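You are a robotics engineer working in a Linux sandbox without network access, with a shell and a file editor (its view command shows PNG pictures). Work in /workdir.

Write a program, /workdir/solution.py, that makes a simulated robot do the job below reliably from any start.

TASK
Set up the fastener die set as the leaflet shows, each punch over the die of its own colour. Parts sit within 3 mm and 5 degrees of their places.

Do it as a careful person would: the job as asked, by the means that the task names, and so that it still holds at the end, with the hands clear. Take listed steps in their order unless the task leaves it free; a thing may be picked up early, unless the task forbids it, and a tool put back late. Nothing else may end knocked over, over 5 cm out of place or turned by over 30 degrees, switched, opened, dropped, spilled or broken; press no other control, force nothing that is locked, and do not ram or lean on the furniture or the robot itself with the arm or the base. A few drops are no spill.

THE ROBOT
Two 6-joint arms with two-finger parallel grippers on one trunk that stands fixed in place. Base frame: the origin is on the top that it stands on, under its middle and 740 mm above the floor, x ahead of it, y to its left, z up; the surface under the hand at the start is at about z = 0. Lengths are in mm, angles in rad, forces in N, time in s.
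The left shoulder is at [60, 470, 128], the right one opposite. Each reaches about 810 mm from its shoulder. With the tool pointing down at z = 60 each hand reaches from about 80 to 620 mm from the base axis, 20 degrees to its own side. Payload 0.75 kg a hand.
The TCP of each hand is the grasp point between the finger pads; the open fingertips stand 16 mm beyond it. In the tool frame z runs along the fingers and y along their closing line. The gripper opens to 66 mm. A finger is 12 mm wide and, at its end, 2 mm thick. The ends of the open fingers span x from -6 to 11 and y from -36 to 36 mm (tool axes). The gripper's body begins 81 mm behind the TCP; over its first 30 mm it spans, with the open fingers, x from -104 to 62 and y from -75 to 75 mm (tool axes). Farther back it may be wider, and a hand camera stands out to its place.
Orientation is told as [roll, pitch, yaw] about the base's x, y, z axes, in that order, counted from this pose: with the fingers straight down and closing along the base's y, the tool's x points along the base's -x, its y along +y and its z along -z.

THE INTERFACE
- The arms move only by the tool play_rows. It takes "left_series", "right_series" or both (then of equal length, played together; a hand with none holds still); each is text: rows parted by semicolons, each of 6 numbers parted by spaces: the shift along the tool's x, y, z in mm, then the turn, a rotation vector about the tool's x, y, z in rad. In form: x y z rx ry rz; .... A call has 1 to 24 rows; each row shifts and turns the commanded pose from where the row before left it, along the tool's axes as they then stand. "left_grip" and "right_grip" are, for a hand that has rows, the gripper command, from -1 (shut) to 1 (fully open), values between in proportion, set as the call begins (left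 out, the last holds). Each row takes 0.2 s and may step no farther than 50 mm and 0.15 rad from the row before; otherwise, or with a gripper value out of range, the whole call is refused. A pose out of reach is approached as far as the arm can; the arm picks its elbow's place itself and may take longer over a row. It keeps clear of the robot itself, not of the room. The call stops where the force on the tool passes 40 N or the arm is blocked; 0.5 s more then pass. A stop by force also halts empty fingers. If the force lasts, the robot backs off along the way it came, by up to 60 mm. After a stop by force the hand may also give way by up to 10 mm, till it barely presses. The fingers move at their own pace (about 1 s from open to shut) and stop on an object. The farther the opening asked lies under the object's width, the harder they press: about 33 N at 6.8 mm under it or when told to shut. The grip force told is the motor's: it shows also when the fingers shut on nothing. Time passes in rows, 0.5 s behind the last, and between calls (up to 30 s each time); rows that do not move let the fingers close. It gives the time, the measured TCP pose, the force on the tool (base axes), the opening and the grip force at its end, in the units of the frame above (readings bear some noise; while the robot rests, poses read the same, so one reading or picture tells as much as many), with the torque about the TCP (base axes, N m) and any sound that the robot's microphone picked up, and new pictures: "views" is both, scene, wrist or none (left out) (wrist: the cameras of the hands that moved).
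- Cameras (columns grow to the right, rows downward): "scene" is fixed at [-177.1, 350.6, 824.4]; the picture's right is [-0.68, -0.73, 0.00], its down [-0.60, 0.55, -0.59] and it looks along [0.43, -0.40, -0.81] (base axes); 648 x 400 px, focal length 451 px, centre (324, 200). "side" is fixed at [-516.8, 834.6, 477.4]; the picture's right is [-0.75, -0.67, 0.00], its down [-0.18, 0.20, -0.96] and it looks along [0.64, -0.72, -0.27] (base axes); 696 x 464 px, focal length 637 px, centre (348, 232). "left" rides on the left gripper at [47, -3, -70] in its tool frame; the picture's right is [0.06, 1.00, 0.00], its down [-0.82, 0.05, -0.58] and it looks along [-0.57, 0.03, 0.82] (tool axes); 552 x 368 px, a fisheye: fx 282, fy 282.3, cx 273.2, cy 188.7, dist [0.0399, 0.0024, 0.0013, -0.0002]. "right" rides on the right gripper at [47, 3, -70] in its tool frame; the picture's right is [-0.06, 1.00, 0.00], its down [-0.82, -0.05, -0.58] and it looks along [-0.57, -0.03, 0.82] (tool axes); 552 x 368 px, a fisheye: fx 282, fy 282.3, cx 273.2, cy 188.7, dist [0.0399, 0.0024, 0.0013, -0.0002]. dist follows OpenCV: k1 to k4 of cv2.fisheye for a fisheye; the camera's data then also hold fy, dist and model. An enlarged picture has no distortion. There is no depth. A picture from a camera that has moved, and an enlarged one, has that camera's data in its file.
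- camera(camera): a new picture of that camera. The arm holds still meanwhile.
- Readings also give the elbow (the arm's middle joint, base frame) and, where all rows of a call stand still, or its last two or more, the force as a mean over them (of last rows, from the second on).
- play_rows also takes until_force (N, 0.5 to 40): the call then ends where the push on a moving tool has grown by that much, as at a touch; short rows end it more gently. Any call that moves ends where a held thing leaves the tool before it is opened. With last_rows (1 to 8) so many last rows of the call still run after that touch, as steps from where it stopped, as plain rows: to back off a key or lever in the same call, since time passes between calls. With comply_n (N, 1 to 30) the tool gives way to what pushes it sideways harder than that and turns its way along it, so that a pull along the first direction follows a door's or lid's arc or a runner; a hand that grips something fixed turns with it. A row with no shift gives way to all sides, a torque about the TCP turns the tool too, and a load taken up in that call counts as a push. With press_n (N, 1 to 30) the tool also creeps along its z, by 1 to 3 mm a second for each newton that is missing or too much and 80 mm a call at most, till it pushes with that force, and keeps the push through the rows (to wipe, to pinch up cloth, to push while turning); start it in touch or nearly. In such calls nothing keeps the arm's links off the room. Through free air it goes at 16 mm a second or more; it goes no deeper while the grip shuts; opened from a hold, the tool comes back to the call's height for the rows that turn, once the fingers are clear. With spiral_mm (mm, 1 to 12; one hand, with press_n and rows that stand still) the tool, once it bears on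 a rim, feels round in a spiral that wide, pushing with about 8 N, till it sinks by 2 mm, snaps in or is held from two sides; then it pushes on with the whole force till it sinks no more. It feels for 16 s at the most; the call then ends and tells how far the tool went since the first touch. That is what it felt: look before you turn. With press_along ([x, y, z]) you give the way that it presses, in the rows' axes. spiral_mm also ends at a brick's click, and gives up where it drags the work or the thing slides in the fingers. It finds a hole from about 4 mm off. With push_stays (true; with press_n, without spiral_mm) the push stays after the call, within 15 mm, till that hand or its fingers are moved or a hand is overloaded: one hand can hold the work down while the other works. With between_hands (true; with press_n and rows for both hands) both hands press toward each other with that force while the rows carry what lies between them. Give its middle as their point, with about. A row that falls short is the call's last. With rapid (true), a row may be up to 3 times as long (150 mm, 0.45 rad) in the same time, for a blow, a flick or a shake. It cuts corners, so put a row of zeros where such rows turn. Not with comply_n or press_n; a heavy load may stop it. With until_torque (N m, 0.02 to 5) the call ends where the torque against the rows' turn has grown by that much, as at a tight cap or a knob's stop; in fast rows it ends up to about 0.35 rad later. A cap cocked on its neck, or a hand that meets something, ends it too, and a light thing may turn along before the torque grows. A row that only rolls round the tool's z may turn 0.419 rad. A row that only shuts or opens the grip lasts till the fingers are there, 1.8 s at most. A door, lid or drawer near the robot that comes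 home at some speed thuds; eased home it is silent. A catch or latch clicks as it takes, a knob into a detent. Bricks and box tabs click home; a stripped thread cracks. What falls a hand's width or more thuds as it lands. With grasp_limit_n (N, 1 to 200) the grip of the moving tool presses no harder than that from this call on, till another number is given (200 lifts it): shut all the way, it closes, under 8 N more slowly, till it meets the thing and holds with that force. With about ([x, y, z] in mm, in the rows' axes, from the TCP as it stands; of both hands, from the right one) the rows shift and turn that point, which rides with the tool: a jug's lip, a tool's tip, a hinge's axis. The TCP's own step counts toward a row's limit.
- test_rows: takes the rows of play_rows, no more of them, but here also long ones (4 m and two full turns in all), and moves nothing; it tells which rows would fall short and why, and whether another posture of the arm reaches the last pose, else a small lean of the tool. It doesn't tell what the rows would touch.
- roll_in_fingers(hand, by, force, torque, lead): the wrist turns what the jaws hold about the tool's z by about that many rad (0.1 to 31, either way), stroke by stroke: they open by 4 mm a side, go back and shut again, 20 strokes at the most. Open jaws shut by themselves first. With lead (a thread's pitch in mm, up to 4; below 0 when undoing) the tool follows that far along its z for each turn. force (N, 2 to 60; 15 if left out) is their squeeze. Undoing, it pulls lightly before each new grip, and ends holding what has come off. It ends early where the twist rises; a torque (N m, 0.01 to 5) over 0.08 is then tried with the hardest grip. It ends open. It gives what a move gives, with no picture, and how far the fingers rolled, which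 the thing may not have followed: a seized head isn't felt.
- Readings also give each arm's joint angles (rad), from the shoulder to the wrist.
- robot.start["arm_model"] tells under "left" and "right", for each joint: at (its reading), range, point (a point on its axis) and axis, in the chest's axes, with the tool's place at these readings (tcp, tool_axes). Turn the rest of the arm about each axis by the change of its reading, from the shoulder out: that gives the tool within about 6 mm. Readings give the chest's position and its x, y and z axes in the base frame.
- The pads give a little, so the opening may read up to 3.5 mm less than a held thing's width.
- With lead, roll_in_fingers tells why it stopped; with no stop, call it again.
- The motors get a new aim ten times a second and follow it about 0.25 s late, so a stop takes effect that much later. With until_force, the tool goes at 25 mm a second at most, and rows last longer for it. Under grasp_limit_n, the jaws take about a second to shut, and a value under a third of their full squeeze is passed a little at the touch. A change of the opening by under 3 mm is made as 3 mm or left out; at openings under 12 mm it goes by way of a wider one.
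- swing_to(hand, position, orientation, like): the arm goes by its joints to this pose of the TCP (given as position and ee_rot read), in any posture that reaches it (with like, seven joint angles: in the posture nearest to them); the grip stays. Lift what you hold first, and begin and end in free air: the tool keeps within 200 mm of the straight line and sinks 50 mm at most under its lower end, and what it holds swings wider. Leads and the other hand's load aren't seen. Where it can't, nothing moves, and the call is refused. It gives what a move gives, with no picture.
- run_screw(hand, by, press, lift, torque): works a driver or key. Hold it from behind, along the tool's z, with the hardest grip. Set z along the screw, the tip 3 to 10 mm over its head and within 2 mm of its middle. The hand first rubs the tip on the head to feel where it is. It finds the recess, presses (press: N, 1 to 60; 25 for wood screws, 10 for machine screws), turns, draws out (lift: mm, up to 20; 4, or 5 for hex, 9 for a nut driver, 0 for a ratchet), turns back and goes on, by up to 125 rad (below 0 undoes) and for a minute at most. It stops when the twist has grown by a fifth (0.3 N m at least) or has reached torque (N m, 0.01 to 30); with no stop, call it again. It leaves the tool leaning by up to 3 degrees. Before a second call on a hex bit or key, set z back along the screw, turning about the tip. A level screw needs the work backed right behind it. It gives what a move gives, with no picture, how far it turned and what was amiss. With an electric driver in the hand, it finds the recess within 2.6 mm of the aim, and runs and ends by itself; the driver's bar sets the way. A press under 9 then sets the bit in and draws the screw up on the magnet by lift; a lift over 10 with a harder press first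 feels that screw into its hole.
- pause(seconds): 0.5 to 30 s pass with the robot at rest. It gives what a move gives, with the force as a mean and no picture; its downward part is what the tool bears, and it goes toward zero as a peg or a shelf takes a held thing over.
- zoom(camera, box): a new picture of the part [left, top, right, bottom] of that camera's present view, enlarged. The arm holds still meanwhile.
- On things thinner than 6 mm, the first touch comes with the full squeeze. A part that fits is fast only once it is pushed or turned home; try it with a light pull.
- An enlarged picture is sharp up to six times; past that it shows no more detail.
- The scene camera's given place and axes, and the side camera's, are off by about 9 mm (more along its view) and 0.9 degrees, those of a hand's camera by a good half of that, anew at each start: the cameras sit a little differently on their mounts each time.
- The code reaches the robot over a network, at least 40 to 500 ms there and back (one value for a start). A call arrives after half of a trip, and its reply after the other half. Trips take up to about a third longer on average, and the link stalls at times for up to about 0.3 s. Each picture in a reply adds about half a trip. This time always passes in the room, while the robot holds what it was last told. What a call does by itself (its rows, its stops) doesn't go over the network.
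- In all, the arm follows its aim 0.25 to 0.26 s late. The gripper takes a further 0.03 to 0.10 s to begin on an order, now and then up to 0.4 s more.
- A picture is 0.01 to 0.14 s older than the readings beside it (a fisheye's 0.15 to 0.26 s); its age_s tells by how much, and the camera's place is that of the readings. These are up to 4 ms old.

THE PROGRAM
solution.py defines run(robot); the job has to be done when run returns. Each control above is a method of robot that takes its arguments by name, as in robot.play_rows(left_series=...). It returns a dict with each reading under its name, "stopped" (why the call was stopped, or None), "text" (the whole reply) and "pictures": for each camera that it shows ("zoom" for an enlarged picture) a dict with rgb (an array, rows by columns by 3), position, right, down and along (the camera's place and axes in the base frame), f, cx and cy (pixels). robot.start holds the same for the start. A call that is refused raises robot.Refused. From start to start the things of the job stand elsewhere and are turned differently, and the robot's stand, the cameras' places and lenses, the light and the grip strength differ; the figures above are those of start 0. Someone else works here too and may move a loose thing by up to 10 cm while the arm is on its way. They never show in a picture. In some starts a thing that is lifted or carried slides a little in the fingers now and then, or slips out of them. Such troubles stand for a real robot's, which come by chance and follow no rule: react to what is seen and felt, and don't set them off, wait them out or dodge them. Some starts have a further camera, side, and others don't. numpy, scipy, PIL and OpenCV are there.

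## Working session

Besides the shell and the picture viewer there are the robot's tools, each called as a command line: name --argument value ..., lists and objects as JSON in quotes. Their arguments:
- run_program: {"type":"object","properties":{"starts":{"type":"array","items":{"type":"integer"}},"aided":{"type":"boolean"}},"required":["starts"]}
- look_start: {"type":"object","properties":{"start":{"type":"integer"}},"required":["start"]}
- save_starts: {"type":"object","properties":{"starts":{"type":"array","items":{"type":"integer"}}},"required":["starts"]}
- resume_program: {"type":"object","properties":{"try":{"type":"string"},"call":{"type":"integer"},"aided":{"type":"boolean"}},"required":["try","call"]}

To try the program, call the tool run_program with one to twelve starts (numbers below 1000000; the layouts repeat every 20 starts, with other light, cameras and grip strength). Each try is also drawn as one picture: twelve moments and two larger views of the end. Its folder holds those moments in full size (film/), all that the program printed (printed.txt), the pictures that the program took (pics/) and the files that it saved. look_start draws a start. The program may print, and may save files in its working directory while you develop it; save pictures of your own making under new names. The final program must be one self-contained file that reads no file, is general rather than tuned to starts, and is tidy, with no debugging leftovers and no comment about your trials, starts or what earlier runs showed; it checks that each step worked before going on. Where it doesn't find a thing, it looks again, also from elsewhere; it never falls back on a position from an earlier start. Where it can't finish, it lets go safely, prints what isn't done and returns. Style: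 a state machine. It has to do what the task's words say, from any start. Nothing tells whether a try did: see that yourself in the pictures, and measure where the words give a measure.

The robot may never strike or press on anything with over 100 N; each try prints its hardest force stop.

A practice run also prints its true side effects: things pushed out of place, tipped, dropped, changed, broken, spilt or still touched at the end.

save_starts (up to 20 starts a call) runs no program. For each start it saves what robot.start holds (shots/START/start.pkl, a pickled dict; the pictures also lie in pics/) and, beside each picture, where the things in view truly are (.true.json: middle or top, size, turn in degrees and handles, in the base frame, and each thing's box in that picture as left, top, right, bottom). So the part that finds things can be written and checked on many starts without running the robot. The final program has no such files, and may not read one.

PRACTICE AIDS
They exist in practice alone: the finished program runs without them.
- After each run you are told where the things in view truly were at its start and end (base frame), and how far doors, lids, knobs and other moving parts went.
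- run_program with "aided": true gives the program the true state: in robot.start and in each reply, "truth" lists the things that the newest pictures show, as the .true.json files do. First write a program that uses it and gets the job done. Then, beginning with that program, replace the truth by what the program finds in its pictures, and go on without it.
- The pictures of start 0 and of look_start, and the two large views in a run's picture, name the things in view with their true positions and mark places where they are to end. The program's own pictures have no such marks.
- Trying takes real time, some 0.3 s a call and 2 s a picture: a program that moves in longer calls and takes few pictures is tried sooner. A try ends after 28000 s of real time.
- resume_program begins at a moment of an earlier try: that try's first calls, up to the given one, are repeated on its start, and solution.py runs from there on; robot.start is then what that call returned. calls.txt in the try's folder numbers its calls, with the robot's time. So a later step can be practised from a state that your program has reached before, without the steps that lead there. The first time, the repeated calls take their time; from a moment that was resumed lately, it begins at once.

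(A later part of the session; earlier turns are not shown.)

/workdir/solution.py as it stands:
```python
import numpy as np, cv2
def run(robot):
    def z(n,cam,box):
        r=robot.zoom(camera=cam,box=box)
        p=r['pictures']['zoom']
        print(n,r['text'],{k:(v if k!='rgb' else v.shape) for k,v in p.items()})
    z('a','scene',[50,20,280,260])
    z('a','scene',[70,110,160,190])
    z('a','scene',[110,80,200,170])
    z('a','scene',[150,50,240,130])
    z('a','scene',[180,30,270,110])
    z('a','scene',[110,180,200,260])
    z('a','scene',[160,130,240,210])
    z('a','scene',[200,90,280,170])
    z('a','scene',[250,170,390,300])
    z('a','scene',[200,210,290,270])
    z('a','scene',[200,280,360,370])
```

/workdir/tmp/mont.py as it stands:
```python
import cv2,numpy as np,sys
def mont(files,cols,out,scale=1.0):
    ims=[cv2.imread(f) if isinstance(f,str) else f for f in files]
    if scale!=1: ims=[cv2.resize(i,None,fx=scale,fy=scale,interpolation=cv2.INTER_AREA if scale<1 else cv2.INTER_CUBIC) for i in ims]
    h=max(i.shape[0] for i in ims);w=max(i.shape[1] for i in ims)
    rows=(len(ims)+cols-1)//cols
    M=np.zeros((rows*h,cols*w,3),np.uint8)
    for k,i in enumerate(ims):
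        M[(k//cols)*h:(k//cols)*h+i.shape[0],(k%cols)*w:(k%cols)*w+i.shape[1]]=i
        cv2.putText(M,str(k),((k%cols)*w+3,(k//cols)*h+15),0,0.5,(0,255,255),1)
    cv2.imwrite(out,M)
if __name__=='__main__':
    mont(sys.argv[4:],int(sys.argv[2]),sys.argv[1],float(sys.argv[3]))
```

View /workdir/tmp/m0.png

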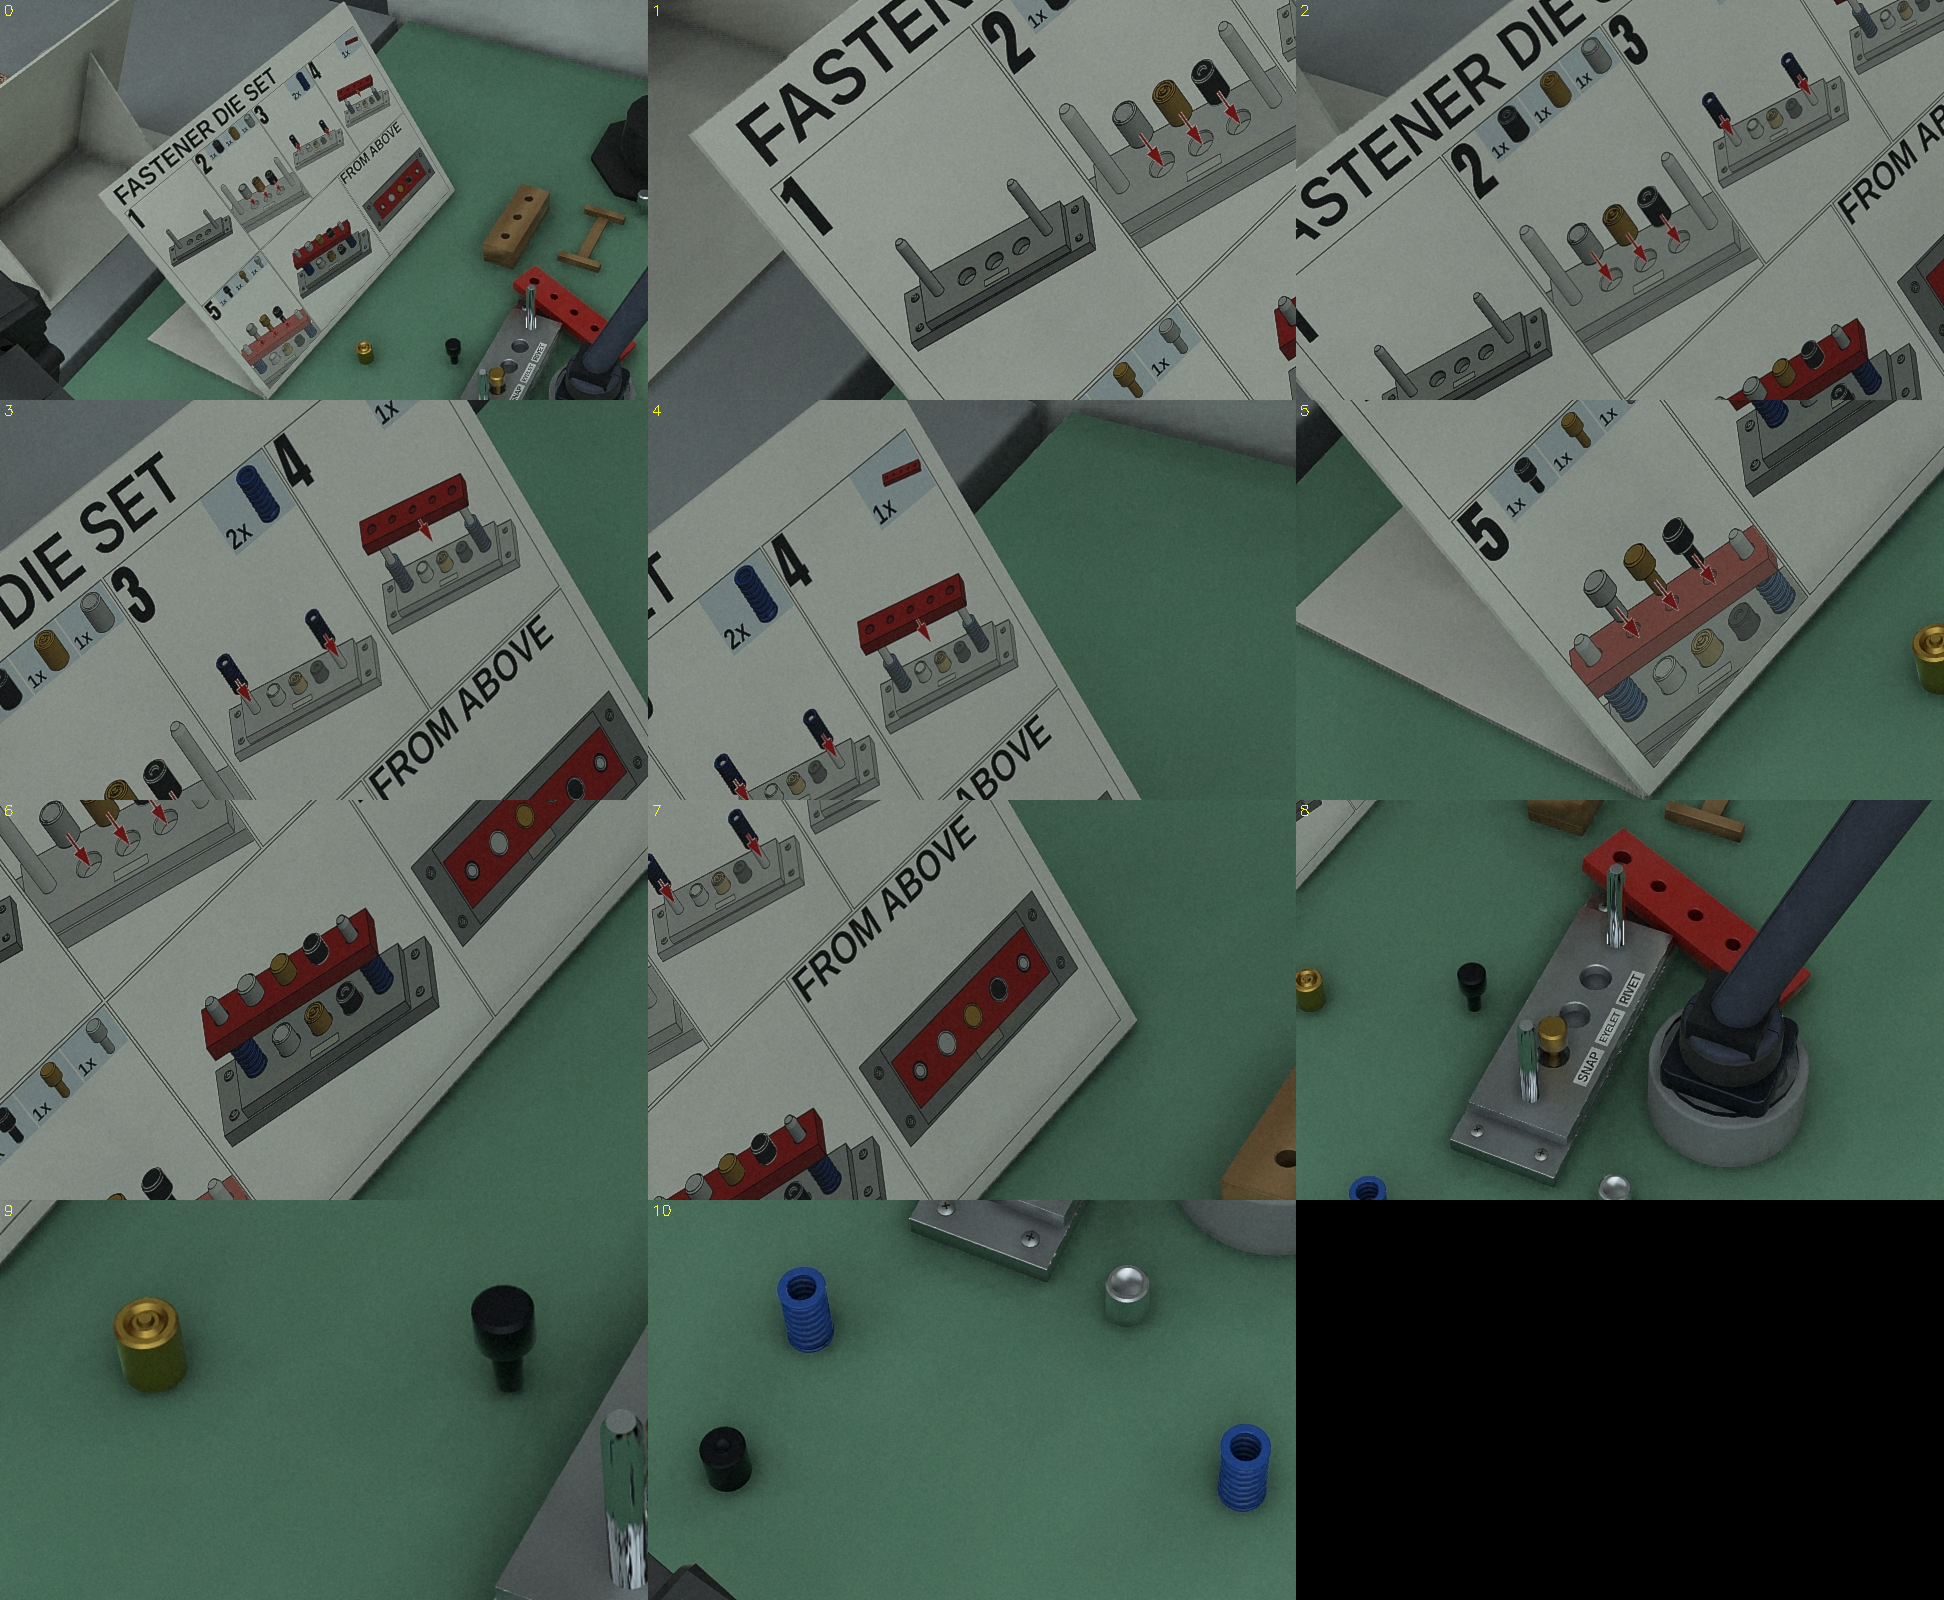

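View /workdir/runs/002_start8/film.png

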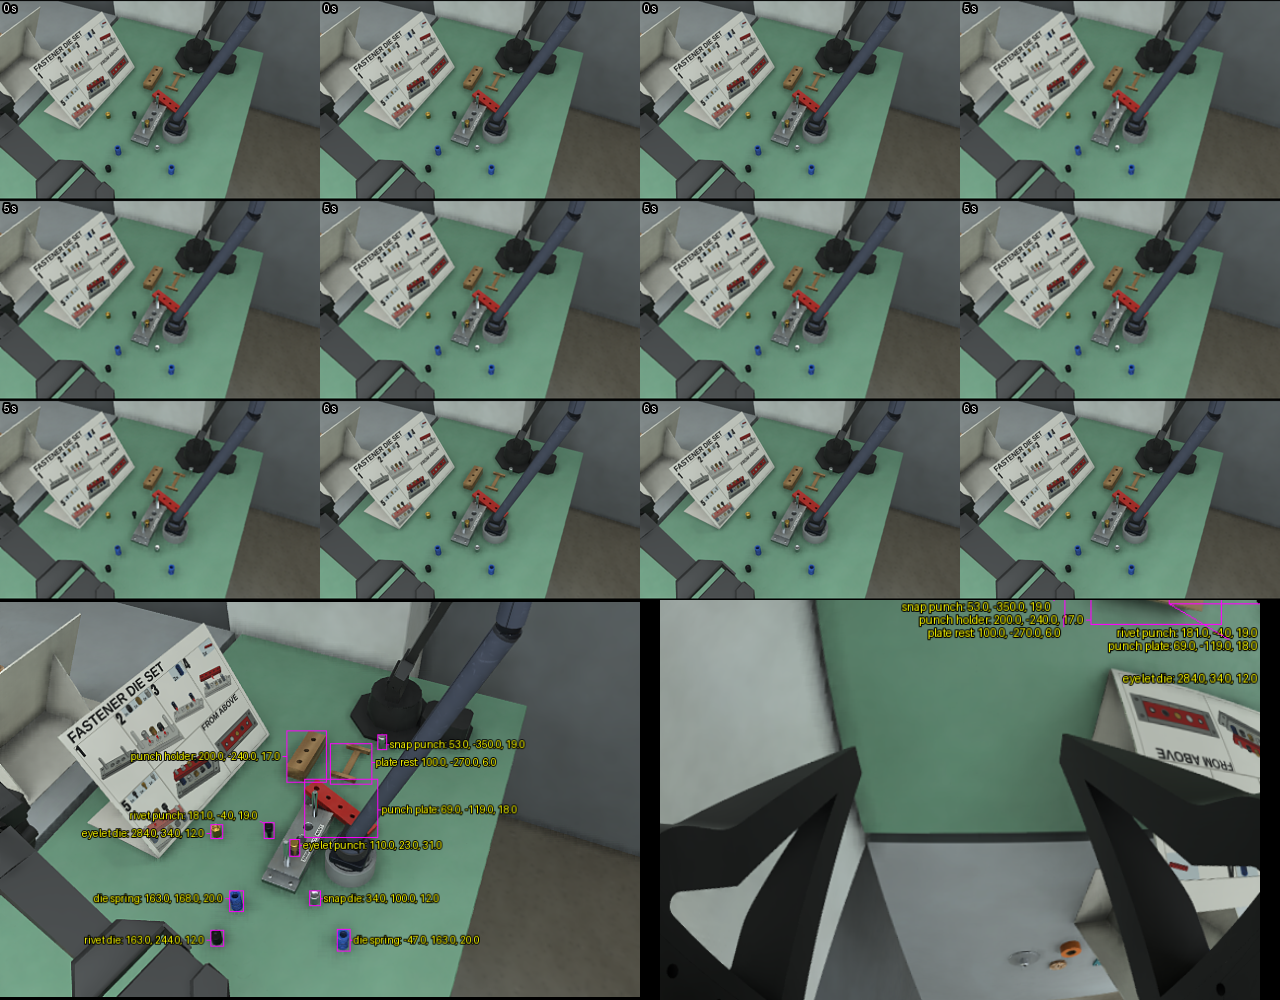

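```bash
cd /workdir; mkdir -p dev
cat > dev/explib.py <<'E'
import numpy as np, cv2, pickle, time, os
from scipy.spatial.transform import Rotation as Rot
R0=np.diag([-1.,1,-1])
def rpy2R(e): return Rot.from_euler('xyz',e).as_matrix()@R0
def R2rpy(R): return Rot.from_matrix(R@R0).as_euler('xyz')
class X:
    def __init__(s,robot):
        s.r=robot; s.last=robot.start; s.log=[('start',{},s.strip(robot.start))]
        s.cmd={h:(np.array(s.last[h+'_position'],float),rpy2R(s.last[h+'_ee_rot'])) for h in('left','right')}
    def strip(s,r):
        d=dict(r); d['pictures']={k:{a:b for a,b in v.items() if a!='rgb'} for k,v in r.get('pictures',{}).items()}; return d
    def call(s,name,**k):
        t=time.time()
        r=getattr(s.r,name)(**k); d=s.strip(r); d['wall']=time.time()-t; d['cmd']=dict(s.cmd); s.log.append((name,k,d))
        if 'left_position' in r: s.last=r
        return r
    def pose(s,h): return np.array(s.last[h+'_position'],float),rpy2R(s.last[h+'_ee_rot'])
    def rows(s,h,p,R,step=40,rstep=0.14):
        p0,Ra=s.cmd[h]; p=np.array(p,float)
        rv=Rot.from_matrix(Ra.T@R).as_rotvec()
        n=int(max(1,np.ceil(np.linalg.norm(p-p0)/step),np.ceil(np.linalg.norm(rv)/rstep)))
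        out=[]
        for i in range(n):
            Ri=Ra@Rot.from_rotvec(rv*i/n).as_matrix()
            out.append(list(Ri.T@(p-p0)/n)+list(rv/n))
        return out
    def move(s,h,p,R=None,step=40,hold=0,**k):
        if R is None: R=s.cmd[h][1]
        rows=s.rows(h,p,R,step)+[[0]*6]*hold
        s.cmd[h]=(np.array(p,float),R)
        for i in range(0,len(rows),24):
            r=s.call('play_rows',**{h+'_series':'; '.join(' '.join('%.5f'%v for v in q) for q in rows[i:i+24])},**k)
        return r
    def show(s,h,tag=''):
        p,R=s.pose(h)
        print(len(s.log)-1,tag,'t',s.last['t'],'p',p,'err',np.round(p-s.cmd[h][0],1),'rerr',np.round(np.degrees(Rot.from_matrix(R@s.cmd[h][1].T).as_rotvec()),2),'F',s.last[h+'_force'],'open',s.last[h+'_opening'],s.last[h+'_grip_force'],s.last['stopped'])
    def save(s): pickle.dump(s.log,open('log.pkl','wb'))
E
cat > dev/e1.py <<'E'
def run(robot):
    x=X(robot); h='right'
    print(os.getcwd())
    r=x.call('test_rows',right_series='0 0 0 0 0 0'); print(r)
    r=x.call('test_rows',right_series='0 600 0 0 0 0'); print(r['text'])
    r=x.move(h,x.cmd[h][0]); print(r['text']); x.show(h)
    x.move('left',[300,350,250],R0); x.show('left')
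    x.move(h,[230,0,200],R0,views='wrist'); x.show(h)
    x.call('pause',seconds=1); x.show(h)
    x.call('pause',seconds=3); x.show(h)
    r=x.call('zoom',camera=h,box=[0,0,552,368]); print(r['text'],list(r.keys()))
    r=x.call('zoom',camera=h,box=[138,0,414,184]); print(r['text'])
    x.move(h,[240,0,130],R0,views='wrist'); x.show(h)
    r=x.call('zoom',camera=h,box=[138,0,414,184]); print(r['text'])
    r=x.call('zoom',camera=h,box=[150,90,242,151]); print(r['text'])
    r=x.call('zoom',camera=h,box=[350,90,442,151]); print(r['text'])
    p=np.array([240.,0,130])
    for ax in range(3):
        for d in [1]*8+[-1]*12+[1]*4:
            p[ax]+=d; x.move(h,p.copy()); x.show(h,f'ax{ax} {d}')
    x.move(h,[240,0,130],rpy2R([0,0,1.57]),views='both'); x.show(h)
    x.move(h,[240,0,130],right_grip=-0.3,hold=3,views='wrist'); x.show(h)
    x.move(h,[240,0,130],right_grip=-1,hold=3,views='wrist'); x.show(h)
    x.call('zoom',camera='side',box=[270,240,390,330])
    x.call('zoom',camera='side',box=[230,120,450,300])
    x.call('zoom',camera='scene',box=[255,165,365,255])
    x.save()
    print([(l[0],round(l[2].get('wall',0),2)) for l in x.log])
E
cat dev/explib.py dev/e1.py > solution.py
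```

```text
(no output)
```

run_program --starts '[0]' --aided true

```text
start 0: the program ran to its end; ended at 79 s after 91 calls; force stops 0; side effects: none; picture: runs/003_start0/film.png
truly, at the start (base frame, mm): snap die middle [342.0, 115.0, 12.0], turned -156.0 degrees; snap punch middle [165.0, -182.0, 19.0], turned -144.0 degrees; eyelet die middle [223.0, 204.0, 12.0], turned -29.0 degrees; eyelet punch middle [180.0, -82.0, 19.0], turned 115.0 degrees; rivet die middle [135.0, 195.0, 12.0], turned 144.0 degrees; rivet punch middle [302.0, -43.0, 19.0], turned -101.0 degrees; die spring middle [429.0, -23.0, 20.0], turned -78.0 degrees; die spring middle [375.0, 33.0, 20.0], turned -158.0 degrees; punch plate middle [290.0, -374.0, 7.0], turned 4.0 degrees; punch holder middle [350.0, -240.0, 17.0], turned -90.0 degrees; plate rest middle [250.0, -270.0, 6.0], turned -90.0 degrees; leaflet middle [579.0, -61.0, 133.0], turned -86.0 degrees
truly, at the end (base frame, mm): snap die middle [342.0, 115.0, 12.0], turned -156.0 degrees; snap punch middle [165.0, -182.0, 19.0], turned -144.0 degrees; eyelet die middle [223.0, 204.0, 12.0], turned -29.0 degrees; eyelet punch middle [180.0, -82.0, 19.0], turned 115.0 degrees; rivet die middle [135.0, 195.0, 12.0], turned 144.0 degrees; rivet punch middle [302.0, -43.0, 19.0], turned -101.0 degrees; die spring middle [429.0, -23.0, 20.0], turned -78.0 degrees; die spring middle [375.0, 33.0, 20.0], turned -158.0 degrees; punch plate middle [290.0, -374.0, 7.0], turned 4.0 degrees; punch holder middle [350.0, -240.0, 17.0], turned -90.0 degrees; plate rest middle [250.0, -270.0, 6.0], turned -90.0 degrees; leaflet middle [579.0, -61.0, 133.0], turned -86.0 degrees
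.4] open 66.0 0.0 None
84 ax2 1 t 70.8 p [2.388e+02 1.000e-01 1.269e+02] err [-1.2  0.1 -2.1] rerr [-0.4  -0.    0.29] F [-1.6, -3.7, -1.9] open 66.0 0.1 None
85 ax2 1 t 71.7 p [238.7  -0.4 126.9] err [-1.3 -0.4 -3.1] rerr [-0.52 -0.    0.29] F [-1.3, -3.5, -1.9] open 66.0 0.1 None
86  t 74.7 p [239.4   0.7 128. ] err [-0.6  0.7 -2. ] rerr [-0.23 -0.17 -0.23] F [1.9, 2.7, 1.3] open 66.0 0.0 None
87  t 76.9 p [239.1  -1.1 128.2] err [-0.9 -1.1 -1.8] rerr [-0.74 -0.    0.17] F [-4.2, -9.2, -2.9] open 23.5 0.1 None
88  t 78.6 p [239.8   0.9 128.4] err [-0.2  0.9 -1.6] rerr [-0.11 -0.17  0.17] F [1.3, 6.3, 2.1] open 0.0 25.1 None
[('start', 0), ('test_rows', 0.12), ('test_rows', 0.15), ('play_rows', 0.39), ('play_rows', 0.75), ('play_rows', 1.4), ('pause', 0.8), ('pause', 1.67), ('zoom', 0.74), ('zoom', 0.79), ('play_rows', 1.17), ('zoom', 0.78), ('zoom', 0.71), ('zoom', 0.72), ('play_rows', 0.43), ('play_rows', 0.4), ('play_rows', 0.38), ('play_rows', 0.39), ('play_rows', 0.39), ('play_rows', 0.42), ('play_rows', 0.56), ('play_rows', 0.37), ('play_rows', 0.41), ('play_rows', 0.4), ('play_rows', 0.42), ('play_rows', 0.44), ('play_rows', 0.4), ('play_rows', 0.55), ('play_rows', 0.42), ('play_rows', 0.43), ('play_rows', 0.4), ('play_rows', 0.43), ('play_rows', 0.42), ('play_rows', 0.44), ('play_rows', 0.6), ('play_rows', 0.39), ('play_rows', 0.43), ('play_rows', 0.41), ('play_rows', 0.42), ('play_rows', 0.42), ('play_rows', 0.59), ('play_rows', 0.45), ('play_rows', 0.42), ('play_rows', 0.41), ('play_rows', 0.39), ('play_rows', 0.4), ('play_rows', 0.36), ('play_rows', 0.52), ('play_rows', 0.41), ('play_rows', 0.39), ('play_rows', 0.39), ('play_rows', 0.42), ('play_rows', 0.42), ('play_rows', 0.51), ('play_rows', 0.4), ('play_rows', 0.38), ('play_rows', 0.4), ('play_rows', 0.41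), ('play_rows', 0.41), ('play_rows', 0.41), ('play_rows', 0.49), ('play_rows', 0.4), ('play_rows', 0.39), ('play_rows', 0.42), ('play_rows', 0.38), ('play_rows', 0.35), ('play_rows', 0.38), ('play_rows', 0.56), ('play_rows', 0.39), ('play_rows', 0.39), ('play_rows', 0.43), ('play_rows', 0.43), ('play_rows', 0.43), ('play_rows', 0.44), ('play_rows', 0.55), ('play_rows', 0.39), ('play_rows', 0.39), ('play_rows', 0.39), ('play_rows', 0.39), ('play_rows', 0.41), ('play_rows', 0.56), ('play_rows', 0.39), ('play_rows', 0.39), ('play_rows', 0.43), ('play_rows', 0.38), ('play_rows', 0.38), ('play_rows', 2.46), ('play_rows', 1.5), ('play_rows', 1.44), ('zoom', 0.55), ('zoom', 0.53), ('zoom', 0.42)]
```

```bash
cd /workdir; ls runs/003_start0; head -c 12000 runs/003_start0/printed.txt | cut -c1-260 | sed 's/open 66.0.*//' ; python3 tmp/mont.py tmp/m0.png 3 1 $(ls runs/003_start0/pics/*.png | tail -n +5)
```

```text
calls.txt
film
film.png
log.pkl
pics
printed.txt
solution.py
/workdir/runs/003_start0
{'stopped': None, 'text': 'every row is in reach', 'every row is in reach': '', 'truth': [{'name': 'snap die', 'centre': [342.0, 115.0, 12.0], 'size': [20.0, 20.0, 24.0], 'yaw': -156.0, 'tilt': 0, 'foot_top_z': [0.0, 24.0]}, {'name': 'snap punch', 'centre': [1
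right hand would fall short: row 1 (row 1: joint 5 at its end (1 is at the shoulder); short by 543.0 mm and 0.0 rad; no clear posture reaches the last pose from here)
t: 1.1
left_position: [316.6, 157.4, 249.6]
left_ee_rot: [0.016, 0.012, -0.005]
left_force: [2.3, -2.9, 3.3]
left_mean force: [2.96, -3.07, 2.57]
left_torque: [0.06, 0.14, -0.03]
left_opening: 66.0
left_grip_force: 0.1
left_joint angles: [0.883, 0.175, 0.0, 1.276, 0.0, 1.712, 0.878]
left_elbow: [130.1, 384.0, 413.0]
right_position: [274.1, -87.3, 281.2]
right_ee_rot: [-0.016, 0.011, 0.007]
right_force: [2.9, 4.1, 4.1]
right_mean force: [2.72, 5.24, 3.68]
right_torque: [-0.13, -0.04, -0.05]
right_opening: 66.0
right_grip_force: 0.0
right_joint angles: [1.061, 0.34, 0.0, 0.927, 0.002, 1.894, 1.052]
right_elbow: [136.1, -334.1, 391.1]
right joints allow a turn about the tool's z of: [1.92, -4.014]
chest position: [-0.1, -0.0, 127.8]
chest axes: [[1.0, 0.0, 0.0], [0.0, 1.0, 0.0], [0.0, 0.0, 1.0]]
3  t 1.1 p [274.1 -87.3 281.2] err [0.5 0.7 0.1] rerr [ 0.17 -0.06 -0.  ] F [2.9, 4.1, 4.1] 
4  t 2.7 p [303.6 348.2 251.3] err [ 3.6 -1.8  1.3] rerr [-0.23 -0.11  0.11] F [5.2, -3.8, 3.1] 
5  t 4.2 p [230.2  -3.5 200. ] err [ 0.2 -3.5  0. ] rerr [-0.4 -0.   0.4] F [-3.7, -11.9, -5.2] 
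6  t 5.9 p [230.4  -3.  200.1] err [ 0.4 -3.   0.1] rerr [-0.29 -0.    0.29] F [-4.2, -12.6, -4.0] 
7  t 9.5 p [230.4  -3.  200.1] err [ 0.4 -3.   0.1] rerr [-0.29 -0.    0.29] F [-4.9, -12.5, -4.3] 
0.51 times; it has an f, cx and cy of its own ['stopped', 'text', '0.51 times; it has an f, cx and cy of its own', 'truth', 'pictures']
1.59 times; it has an f, cx and cy of its own
10  t 10.9 p [240.2   0.7 137.4] err [0.2 0.7 7.4] rerr [ 0.63 -0.4   0.17] F [0.2, 0.5, 2.2] 
1.59 times; it has an f, cx and cy of its own
5.29 times; it has an f, cx and cy of its own
4.68 times; it has an f, cx and cy of its own
14 ax0 1 t 12.5 p [240.3   0.8 136.2] err [-0.7  0.8  6.2] rerr [ 0.63 -0.4   0.17] F [0.4, 1.1, 3.2] 
15 ax0 1 t 13.3 p [240.4   0.6 134.2] err [-1.6  0.6  4.2] rerr [ 0.34 -0.29  0.29] F [-1.8, -3.5, 1.3] 
16 ax0 1 t 14.2 p [240.4   0.6 134.2] err [-2.6  0.6  4.2] rerr [ 0.34 -0.29  0.29] F [-2.2, -2.6, 1.4] 
17 ax0 1 t 15.0 p [2.419e+02 2.000e-01 1.329e+02] err [-2.1  0.2  2.9] rerr [ 0.23 -0.17  0.29] F [-2.9, -4.2, 0.5] 
18 ax0 1 t 15.8 p [242.2  -0.5 132.3] err [-2.8 -0.5  2.3] rerr [ 0.   -0.23  0.29] F [-3.2, -9.0, -1.8] 
19 ax0 1 t 16.7 p [243.1  -0.8 131.4] err [-2.9 -0.8  1.4] rerr [-0.11 -0.11  0.23] F [-6.1, -11.3, -3.0] 
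20 ax0 1 t 17.5 p [244.3  -1.2 131.3] err [-2.7 -1.2  1.3] rerr [-0.11 -0.11  0.23] F [-4.2, -9.3, -2.1] 
21 ax0 1 t 18.3 p [244.3  -1.4 130.8] err [-3.7 -1.4  0.8] rerr [-0.17 -0.11  0.17] F [-3.9, -10.3, -2.6] 
22 ax0 -1 t 19.2 p [244.3  -1.4 130.8] err [-2.7 -1.4  0.8] rerr [-0.17 -0.11  0.17] F [-5.1, -10.5, -2.8] 
23 ax0 -1 t 20.0 p [244.4  -1.2 130.9] err [-1.6 -1.2  0.9] rerr [-0.11 -0.11  0.17] F [-2.8, -6.0, -0.7] 
24 ax0 -1 t 20.8 p [244.4  -1.1 131. ] err [-0.6 -1.1  1. ] rerr [-0.11 -0.11  0.17] F [-4.5, -10.7, -3.4] 
25 ax0 -1 t 21.7 p [244.4  -1.1 131. ] err [ 0.4 -1.1  1. ] rerr [-0.11 -0.11  0.17] F [-3.1, -8.5, -0.9] 
26 ax0 -1 t 22.5 p [244.7  -0.4 131.1] err [ 1.7 -0.4  1.1] rerr [ 0.   -0.23  0.17] F [0.4, 0.2, 1.2] 
27 ax0 -1 t 23.3 p [244.7  -0.4 131.1] err [ 2.7 -0.4  1.1] rerr [ 0.   -0.23  0.11] F [0.6, -0.3, 1.3] 
28 ax0 -1 t 24.2 p [244.4  -0.4 130.5] err [ 3.4 -0.4  0.5] rerr [ 0.   -0.23  0.11] F [3.1, 4.5, 2.4] 
29 ax0 -1 t 25.0 p [ 2.428e+02 -2.000e-01  1.296e+02] err [ 2.8 -0.2 -0.4] rerr [-0.06 -0.11  0.17] F [2.1, 6.1, 3.7] 
30 ax0 -1 t 25.8 p [ 2.410e+02 -2.000e-01  1.287e+02] err [ 2.  -0.2 -1.3] rerr [-0.23 -0.12  0.23] F [3.6, 7.3, 2.8] 
31 ax0 -1 t 26.7 p [ 2.409e+02 -2.000e-01  1.287e+02] err [ 2.9 -0.2 -1.3] rerr [-0.23 -0.12  0.23] F [3.8, 7.3, 2.3] 
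32 ax0 -1 t 27.5 p [239.8   0.4 128.9] err [ 2.8  0.4 -1.1] rerr [-0.23 -0.12  0.23] F [1.9, 4.7, 1.3] 
33 ax0 -1 t 28.3 p [239.4   0.5 128.9] err [ 3.4  0.5 -1.1] rerr [-0.23 -0.12  0.23] F [2.8, 7.1, 1.9] 
34 ax0 1 t 29.2 p [239.    0.7 128.6] err [ 2.   0.7 -1.4] rerr [-0.23 -0.12  0.23] F [1.9, 3.6, 0.9] 
35 ax0 1 t 30.0 p [239.    0.7 128.6] err [ 1.   0.7 -1.4] rerr [-0.23 -0.12  0.23] F [2.3, 6.5, 1.5] 
36 ax0 1 t 30.8 p [239.    0.7 128.6] err [ 0.   0.7 -1.4] rerr [-0.23 -0.12  0.23] F [1.1, 1.4, 0.4] 
37 ax0 1 t 31.7 p [239.    0.7 128.6] err [-1.   0.7 -1.4] rerr [-0.23 -0.12  0.23] F [0.0, 0.1, 1.2] 
38 ax1 1 t 32.5 p [239.    0.7 128.6] err [-1.  -0.3 -1.4] rerr [-0.23 -0.12  0.23] F [-1.1, -0.9, 0.1] 
39 ax1 1 t 33.3 p [239.1   0.5 129.9] err [-0.9 -1.5 -0.1] rerr [-0.29 -0.    0.23] F [-4.3, -10.9, -2.9] 
40 ax1 1 t 34.2 p [239.3   1.5 130.9] err [-0.7 -1.5  0.9] rerr [-0.11 -0.11  0.23] F [-4.6, -10.4, -3.0] 
41 ax1 1 t 35.0 p [239.8   2.5 131.1] err [-0.2 -1.5  1.1] rerr [-0.11 -0.11  0.23] F [-4.1, -11.5, -2.8] 
42 ax1 1 t 35.8 p [239.9   2.8 130.3] err [-0.1 -2.2  0.3] rerr [-0.11 -0.11  0.23] F [-3.9, -11.3, -2.2] 
43 ax1 1 t 36.7 p [240.    3.5 131.1] err [ 0.  -2.5  1.1] rerr [-0.11 -0.11  0.23] F [-3.7, -11.4, -3.0] 
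44 ax1 1 t 37.5 p [240.9   5.3 130.7] err [ 0.9 -1.7  0.7] rerr [-0.11 -0.11  0.23] F [-5.3, -12.1, -2.7] 
45 ax1 1 t 38.3 p [241.1   6.2 131.1] err [ 1.1 -1.8  1.1] rerr [-0.11 -0.11  0.23] F [-3.6, -11.3, -3.0] 
46 ax1 -1 t 39.2 p [241.2   6.6 131.1] err [ 1.2 -0.4  1.1] rerr [ 0.   -0.11  0.23] F [-0.7, -1.4, 1.5] 
47 ax1 -1 t 40.0 p [241.3   6.6 131.1] err [1.3 0.6 1.1] rerr [ 0.   -0.17  0.23] F [0.0, -1.4, 0.9] 
48 ax1 -1 t 40.8 p [241.1   6.4 129.5] err [ 1.1  1.4 -0.5] rerr [ 0.   -0.11  0.23] F [2.5, 6.1, 2.4] 
49 ax1 -1 t 41.7 p [241.    5.5 127.7] err [ 1.   1.5 -2.3] rerr [-0.23 -0.12  0.23] F [4.0, 8.5, 1.9] 
50 ax1 -1 t 42.5 p [240.4   4.7 125.9] err [ 0.4  1.7 -4.1] rerr [-0.52 -0.    0.23] F [3.6, 10.3, 2.2] 
51 ax1 -1 t 43.3 p [240.2   3.9 123.9] err [ 0.2  1.9 -6.1] rerr [-0.69  0.11  0.23] F [3.8, 11.0, 1.8] 
52 ax1 -1 t 44.2 p [239.9   2.6 122.7] err [-0.1  1.6 -7.3] rerr [-0.92  0.17  0.17] F [5.1, 12.8, 1.0] 
53 ax1 -1 t 45.0 p [239.4   1.6 122.3] err [-0.6  1.6 -7.7] rerr [-0.92  0.17  0.17] F [4.7, 13.3, 1.1] 
54 ax1 -1 t 45.8 p [239.    0.9 122.1] err [-1.   1.9 -7.9] rerr [-0.92  0.17  0.17] F [4.4, 13.9, 0.7] 
55 ax1 -1 t 46.7 p [ 2.387e+02 -1.000e-01  1.229e+02] err [-1.3  1.9 -7.1] rerr [-0.92  0.17  0.17] F [4.7, 12.6, 0.7] 
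56 ax1 -1 t 47.5 p [238.5  -1.2 122.7] err [-1.5  1.8 -7.3] rerr [-0.92  0.17  0.17] F [4.4, 13.0, 1.1] 
57 ax1 -1 t 48.3 p [238.   -2.1 122.3] err [-2.   1.9 -7.7] rerr [-0.92  0.17  0.29] F [4.6, 13.1, 1.8] 
58 ax1 1 t 49.2 p [238.   -2.2 122.1] err [-2.   0.8 -7.9] rerr [-0.92  0.17  0.29] F [4.6, 12.5, 1.3] 
59 ax1 1 t 50.0 p [237.9  -2.4 122.1] err [-2.1 -0.4 -7.9] rerr [-0.92  0.17  0.29] F [-1.5, 0.2, -2.7] 
60 ax1 1 t 50.8 p [237.8  -2.2 123.2] err [-2.2 -1.2 -6.8] rerr [-0.92  0.17  0.29] F [-3.2, -5.0, -3.7] 
61 ax1 1 t 51.7 p [238.1  -1.7 124.2] err [-1.9 -1.7 -5.8] rerr [-0.8   0.17  0.29] F [-2.6, -5.5, -3.1] 
62 ax2 1 t 52.5 p [238.3  -1.2 126.1] err [-1.7 -1.2 -4.9] rerr [-0.69  0.11  0.34] F [-1.8, -5.6, -3.5] 
63 ax2 1 t 53.3 p [238.6  -0.9 127.7] err [-1.4 -0.9 -4.3] rerr [-0.57  0.11  0.34] F [-3.3, -7.1, -3.5] 
64 ax2 1 t 54.2 p [238.6  -0.9 127.7] err [-1.4 -0.9 -5.3] rerr [-0.57  0.11  0.34] F [-2.1, -4.4, -2.7] 
65 ax2 1 t 55.0 p [238.5  -1.2 128. ] err [-1.5 -1.2 -6. ] rerr [-0.69  0.11  0.34] F [-3.3, -6.5, -2.6] 
66 ax2 1 t 55.8 p [238.3  -1.4 128.5] err [-1.7 -1.4 -6.5] rerr [-0.8   0.17  0.29] F [-1.3, -4.2, -3.7] 
67 ax2 1 t 56.7 p [238.6  -0.5 130.9] err [-1.4 -0.5 -5.1] rerr [-0.63  0.11  0.29] F [-2.2, -6.8, -2.8] 
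68 ax2 1 t 57.5 p [238.5  -0.7 130.9] err [-1.5 -0.7 -6.1] rerr [-0.69  0.11  0.29] F [-2.3, -4.8, -2.8] 
69 ax2 1 t 58.4 p [238.3  -0.7 131.7] err [-1.7 -0.7 -6.3] rerr [-0.8   0.17  0.34] F [-2.7, -5.9, -3.3] 
70 ax2 -1 t 59.2 p [238.4  -0.6 131.7] err [-1.6 -0.6 -5.3] rerr [-0.8   0.11  0.34] F [0.4, -1.3, -1.1] 
71 ax2 -1 t 60.0 p [238.7  -0.5 131.6] err [-1.3 -0.5 -4.4] rerr [-0.57  0.11  0.29] F [0.0, 0.1, -0.4] 
72 ax2 -1 t 60.8 p [ 2.388e+02 -2.000e-01  1.316e+02] err [-1.2 -0.2 -3.4] rerr [-0.52 -0.    0.29] F [0.3, 4.3, 0.5] 
73 ax2 -1 t 61.7 p [239.    0.3 131.8] err [-1.   0.3 -2.2] rerr [-0.4  -0.    0.29] F [0.5, 4.5, 1.2] 
74 ax2 -1 t 62.5 p [239.2   0.8 131.5] err [-0.8  0.8 -1.5] rerr [-0.23 -0.12  0.34] F [1.8, 7.6, 2.6] 
75 ax2 -1 t 63.3 p [238.9   0.4 129.6] err [-1.1  0.4 -2.4] rerr [-0.29 -0.    0.34] F [3.8, 8.9, 1.8] 
76 ax2 -1 t 64.2 p [239.    0.6 129.5] err [-1.   0.6 -1.5] rerr [-0.29 -0.    0.34] F [1.3, 5.6, 1.3] 
77 ax2 -1 t 65.0 p [239.1   1.  129.2] err [-0.9  1.  -0.8] rerr [-0.11 -0.11  0.34] F [2.5, 5.7, 1.4] 
78 ax2 -1 t 65.8 p [239.1   1.  129.2] err [-0.9  1.   0.2] rerr [-0.11 -0.11  0.34] F [2.3, 6.1, 2.2] 
79 ax2 -1 t 66.7 p [239.2   1.4 129.2] err [-0.8  1.4  1.2] rerr [ 0.   -0.11  0.34] F [1.5, 4.4, 2.5] 
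80 ax2 -1 t 67.5 p [239.4   
```

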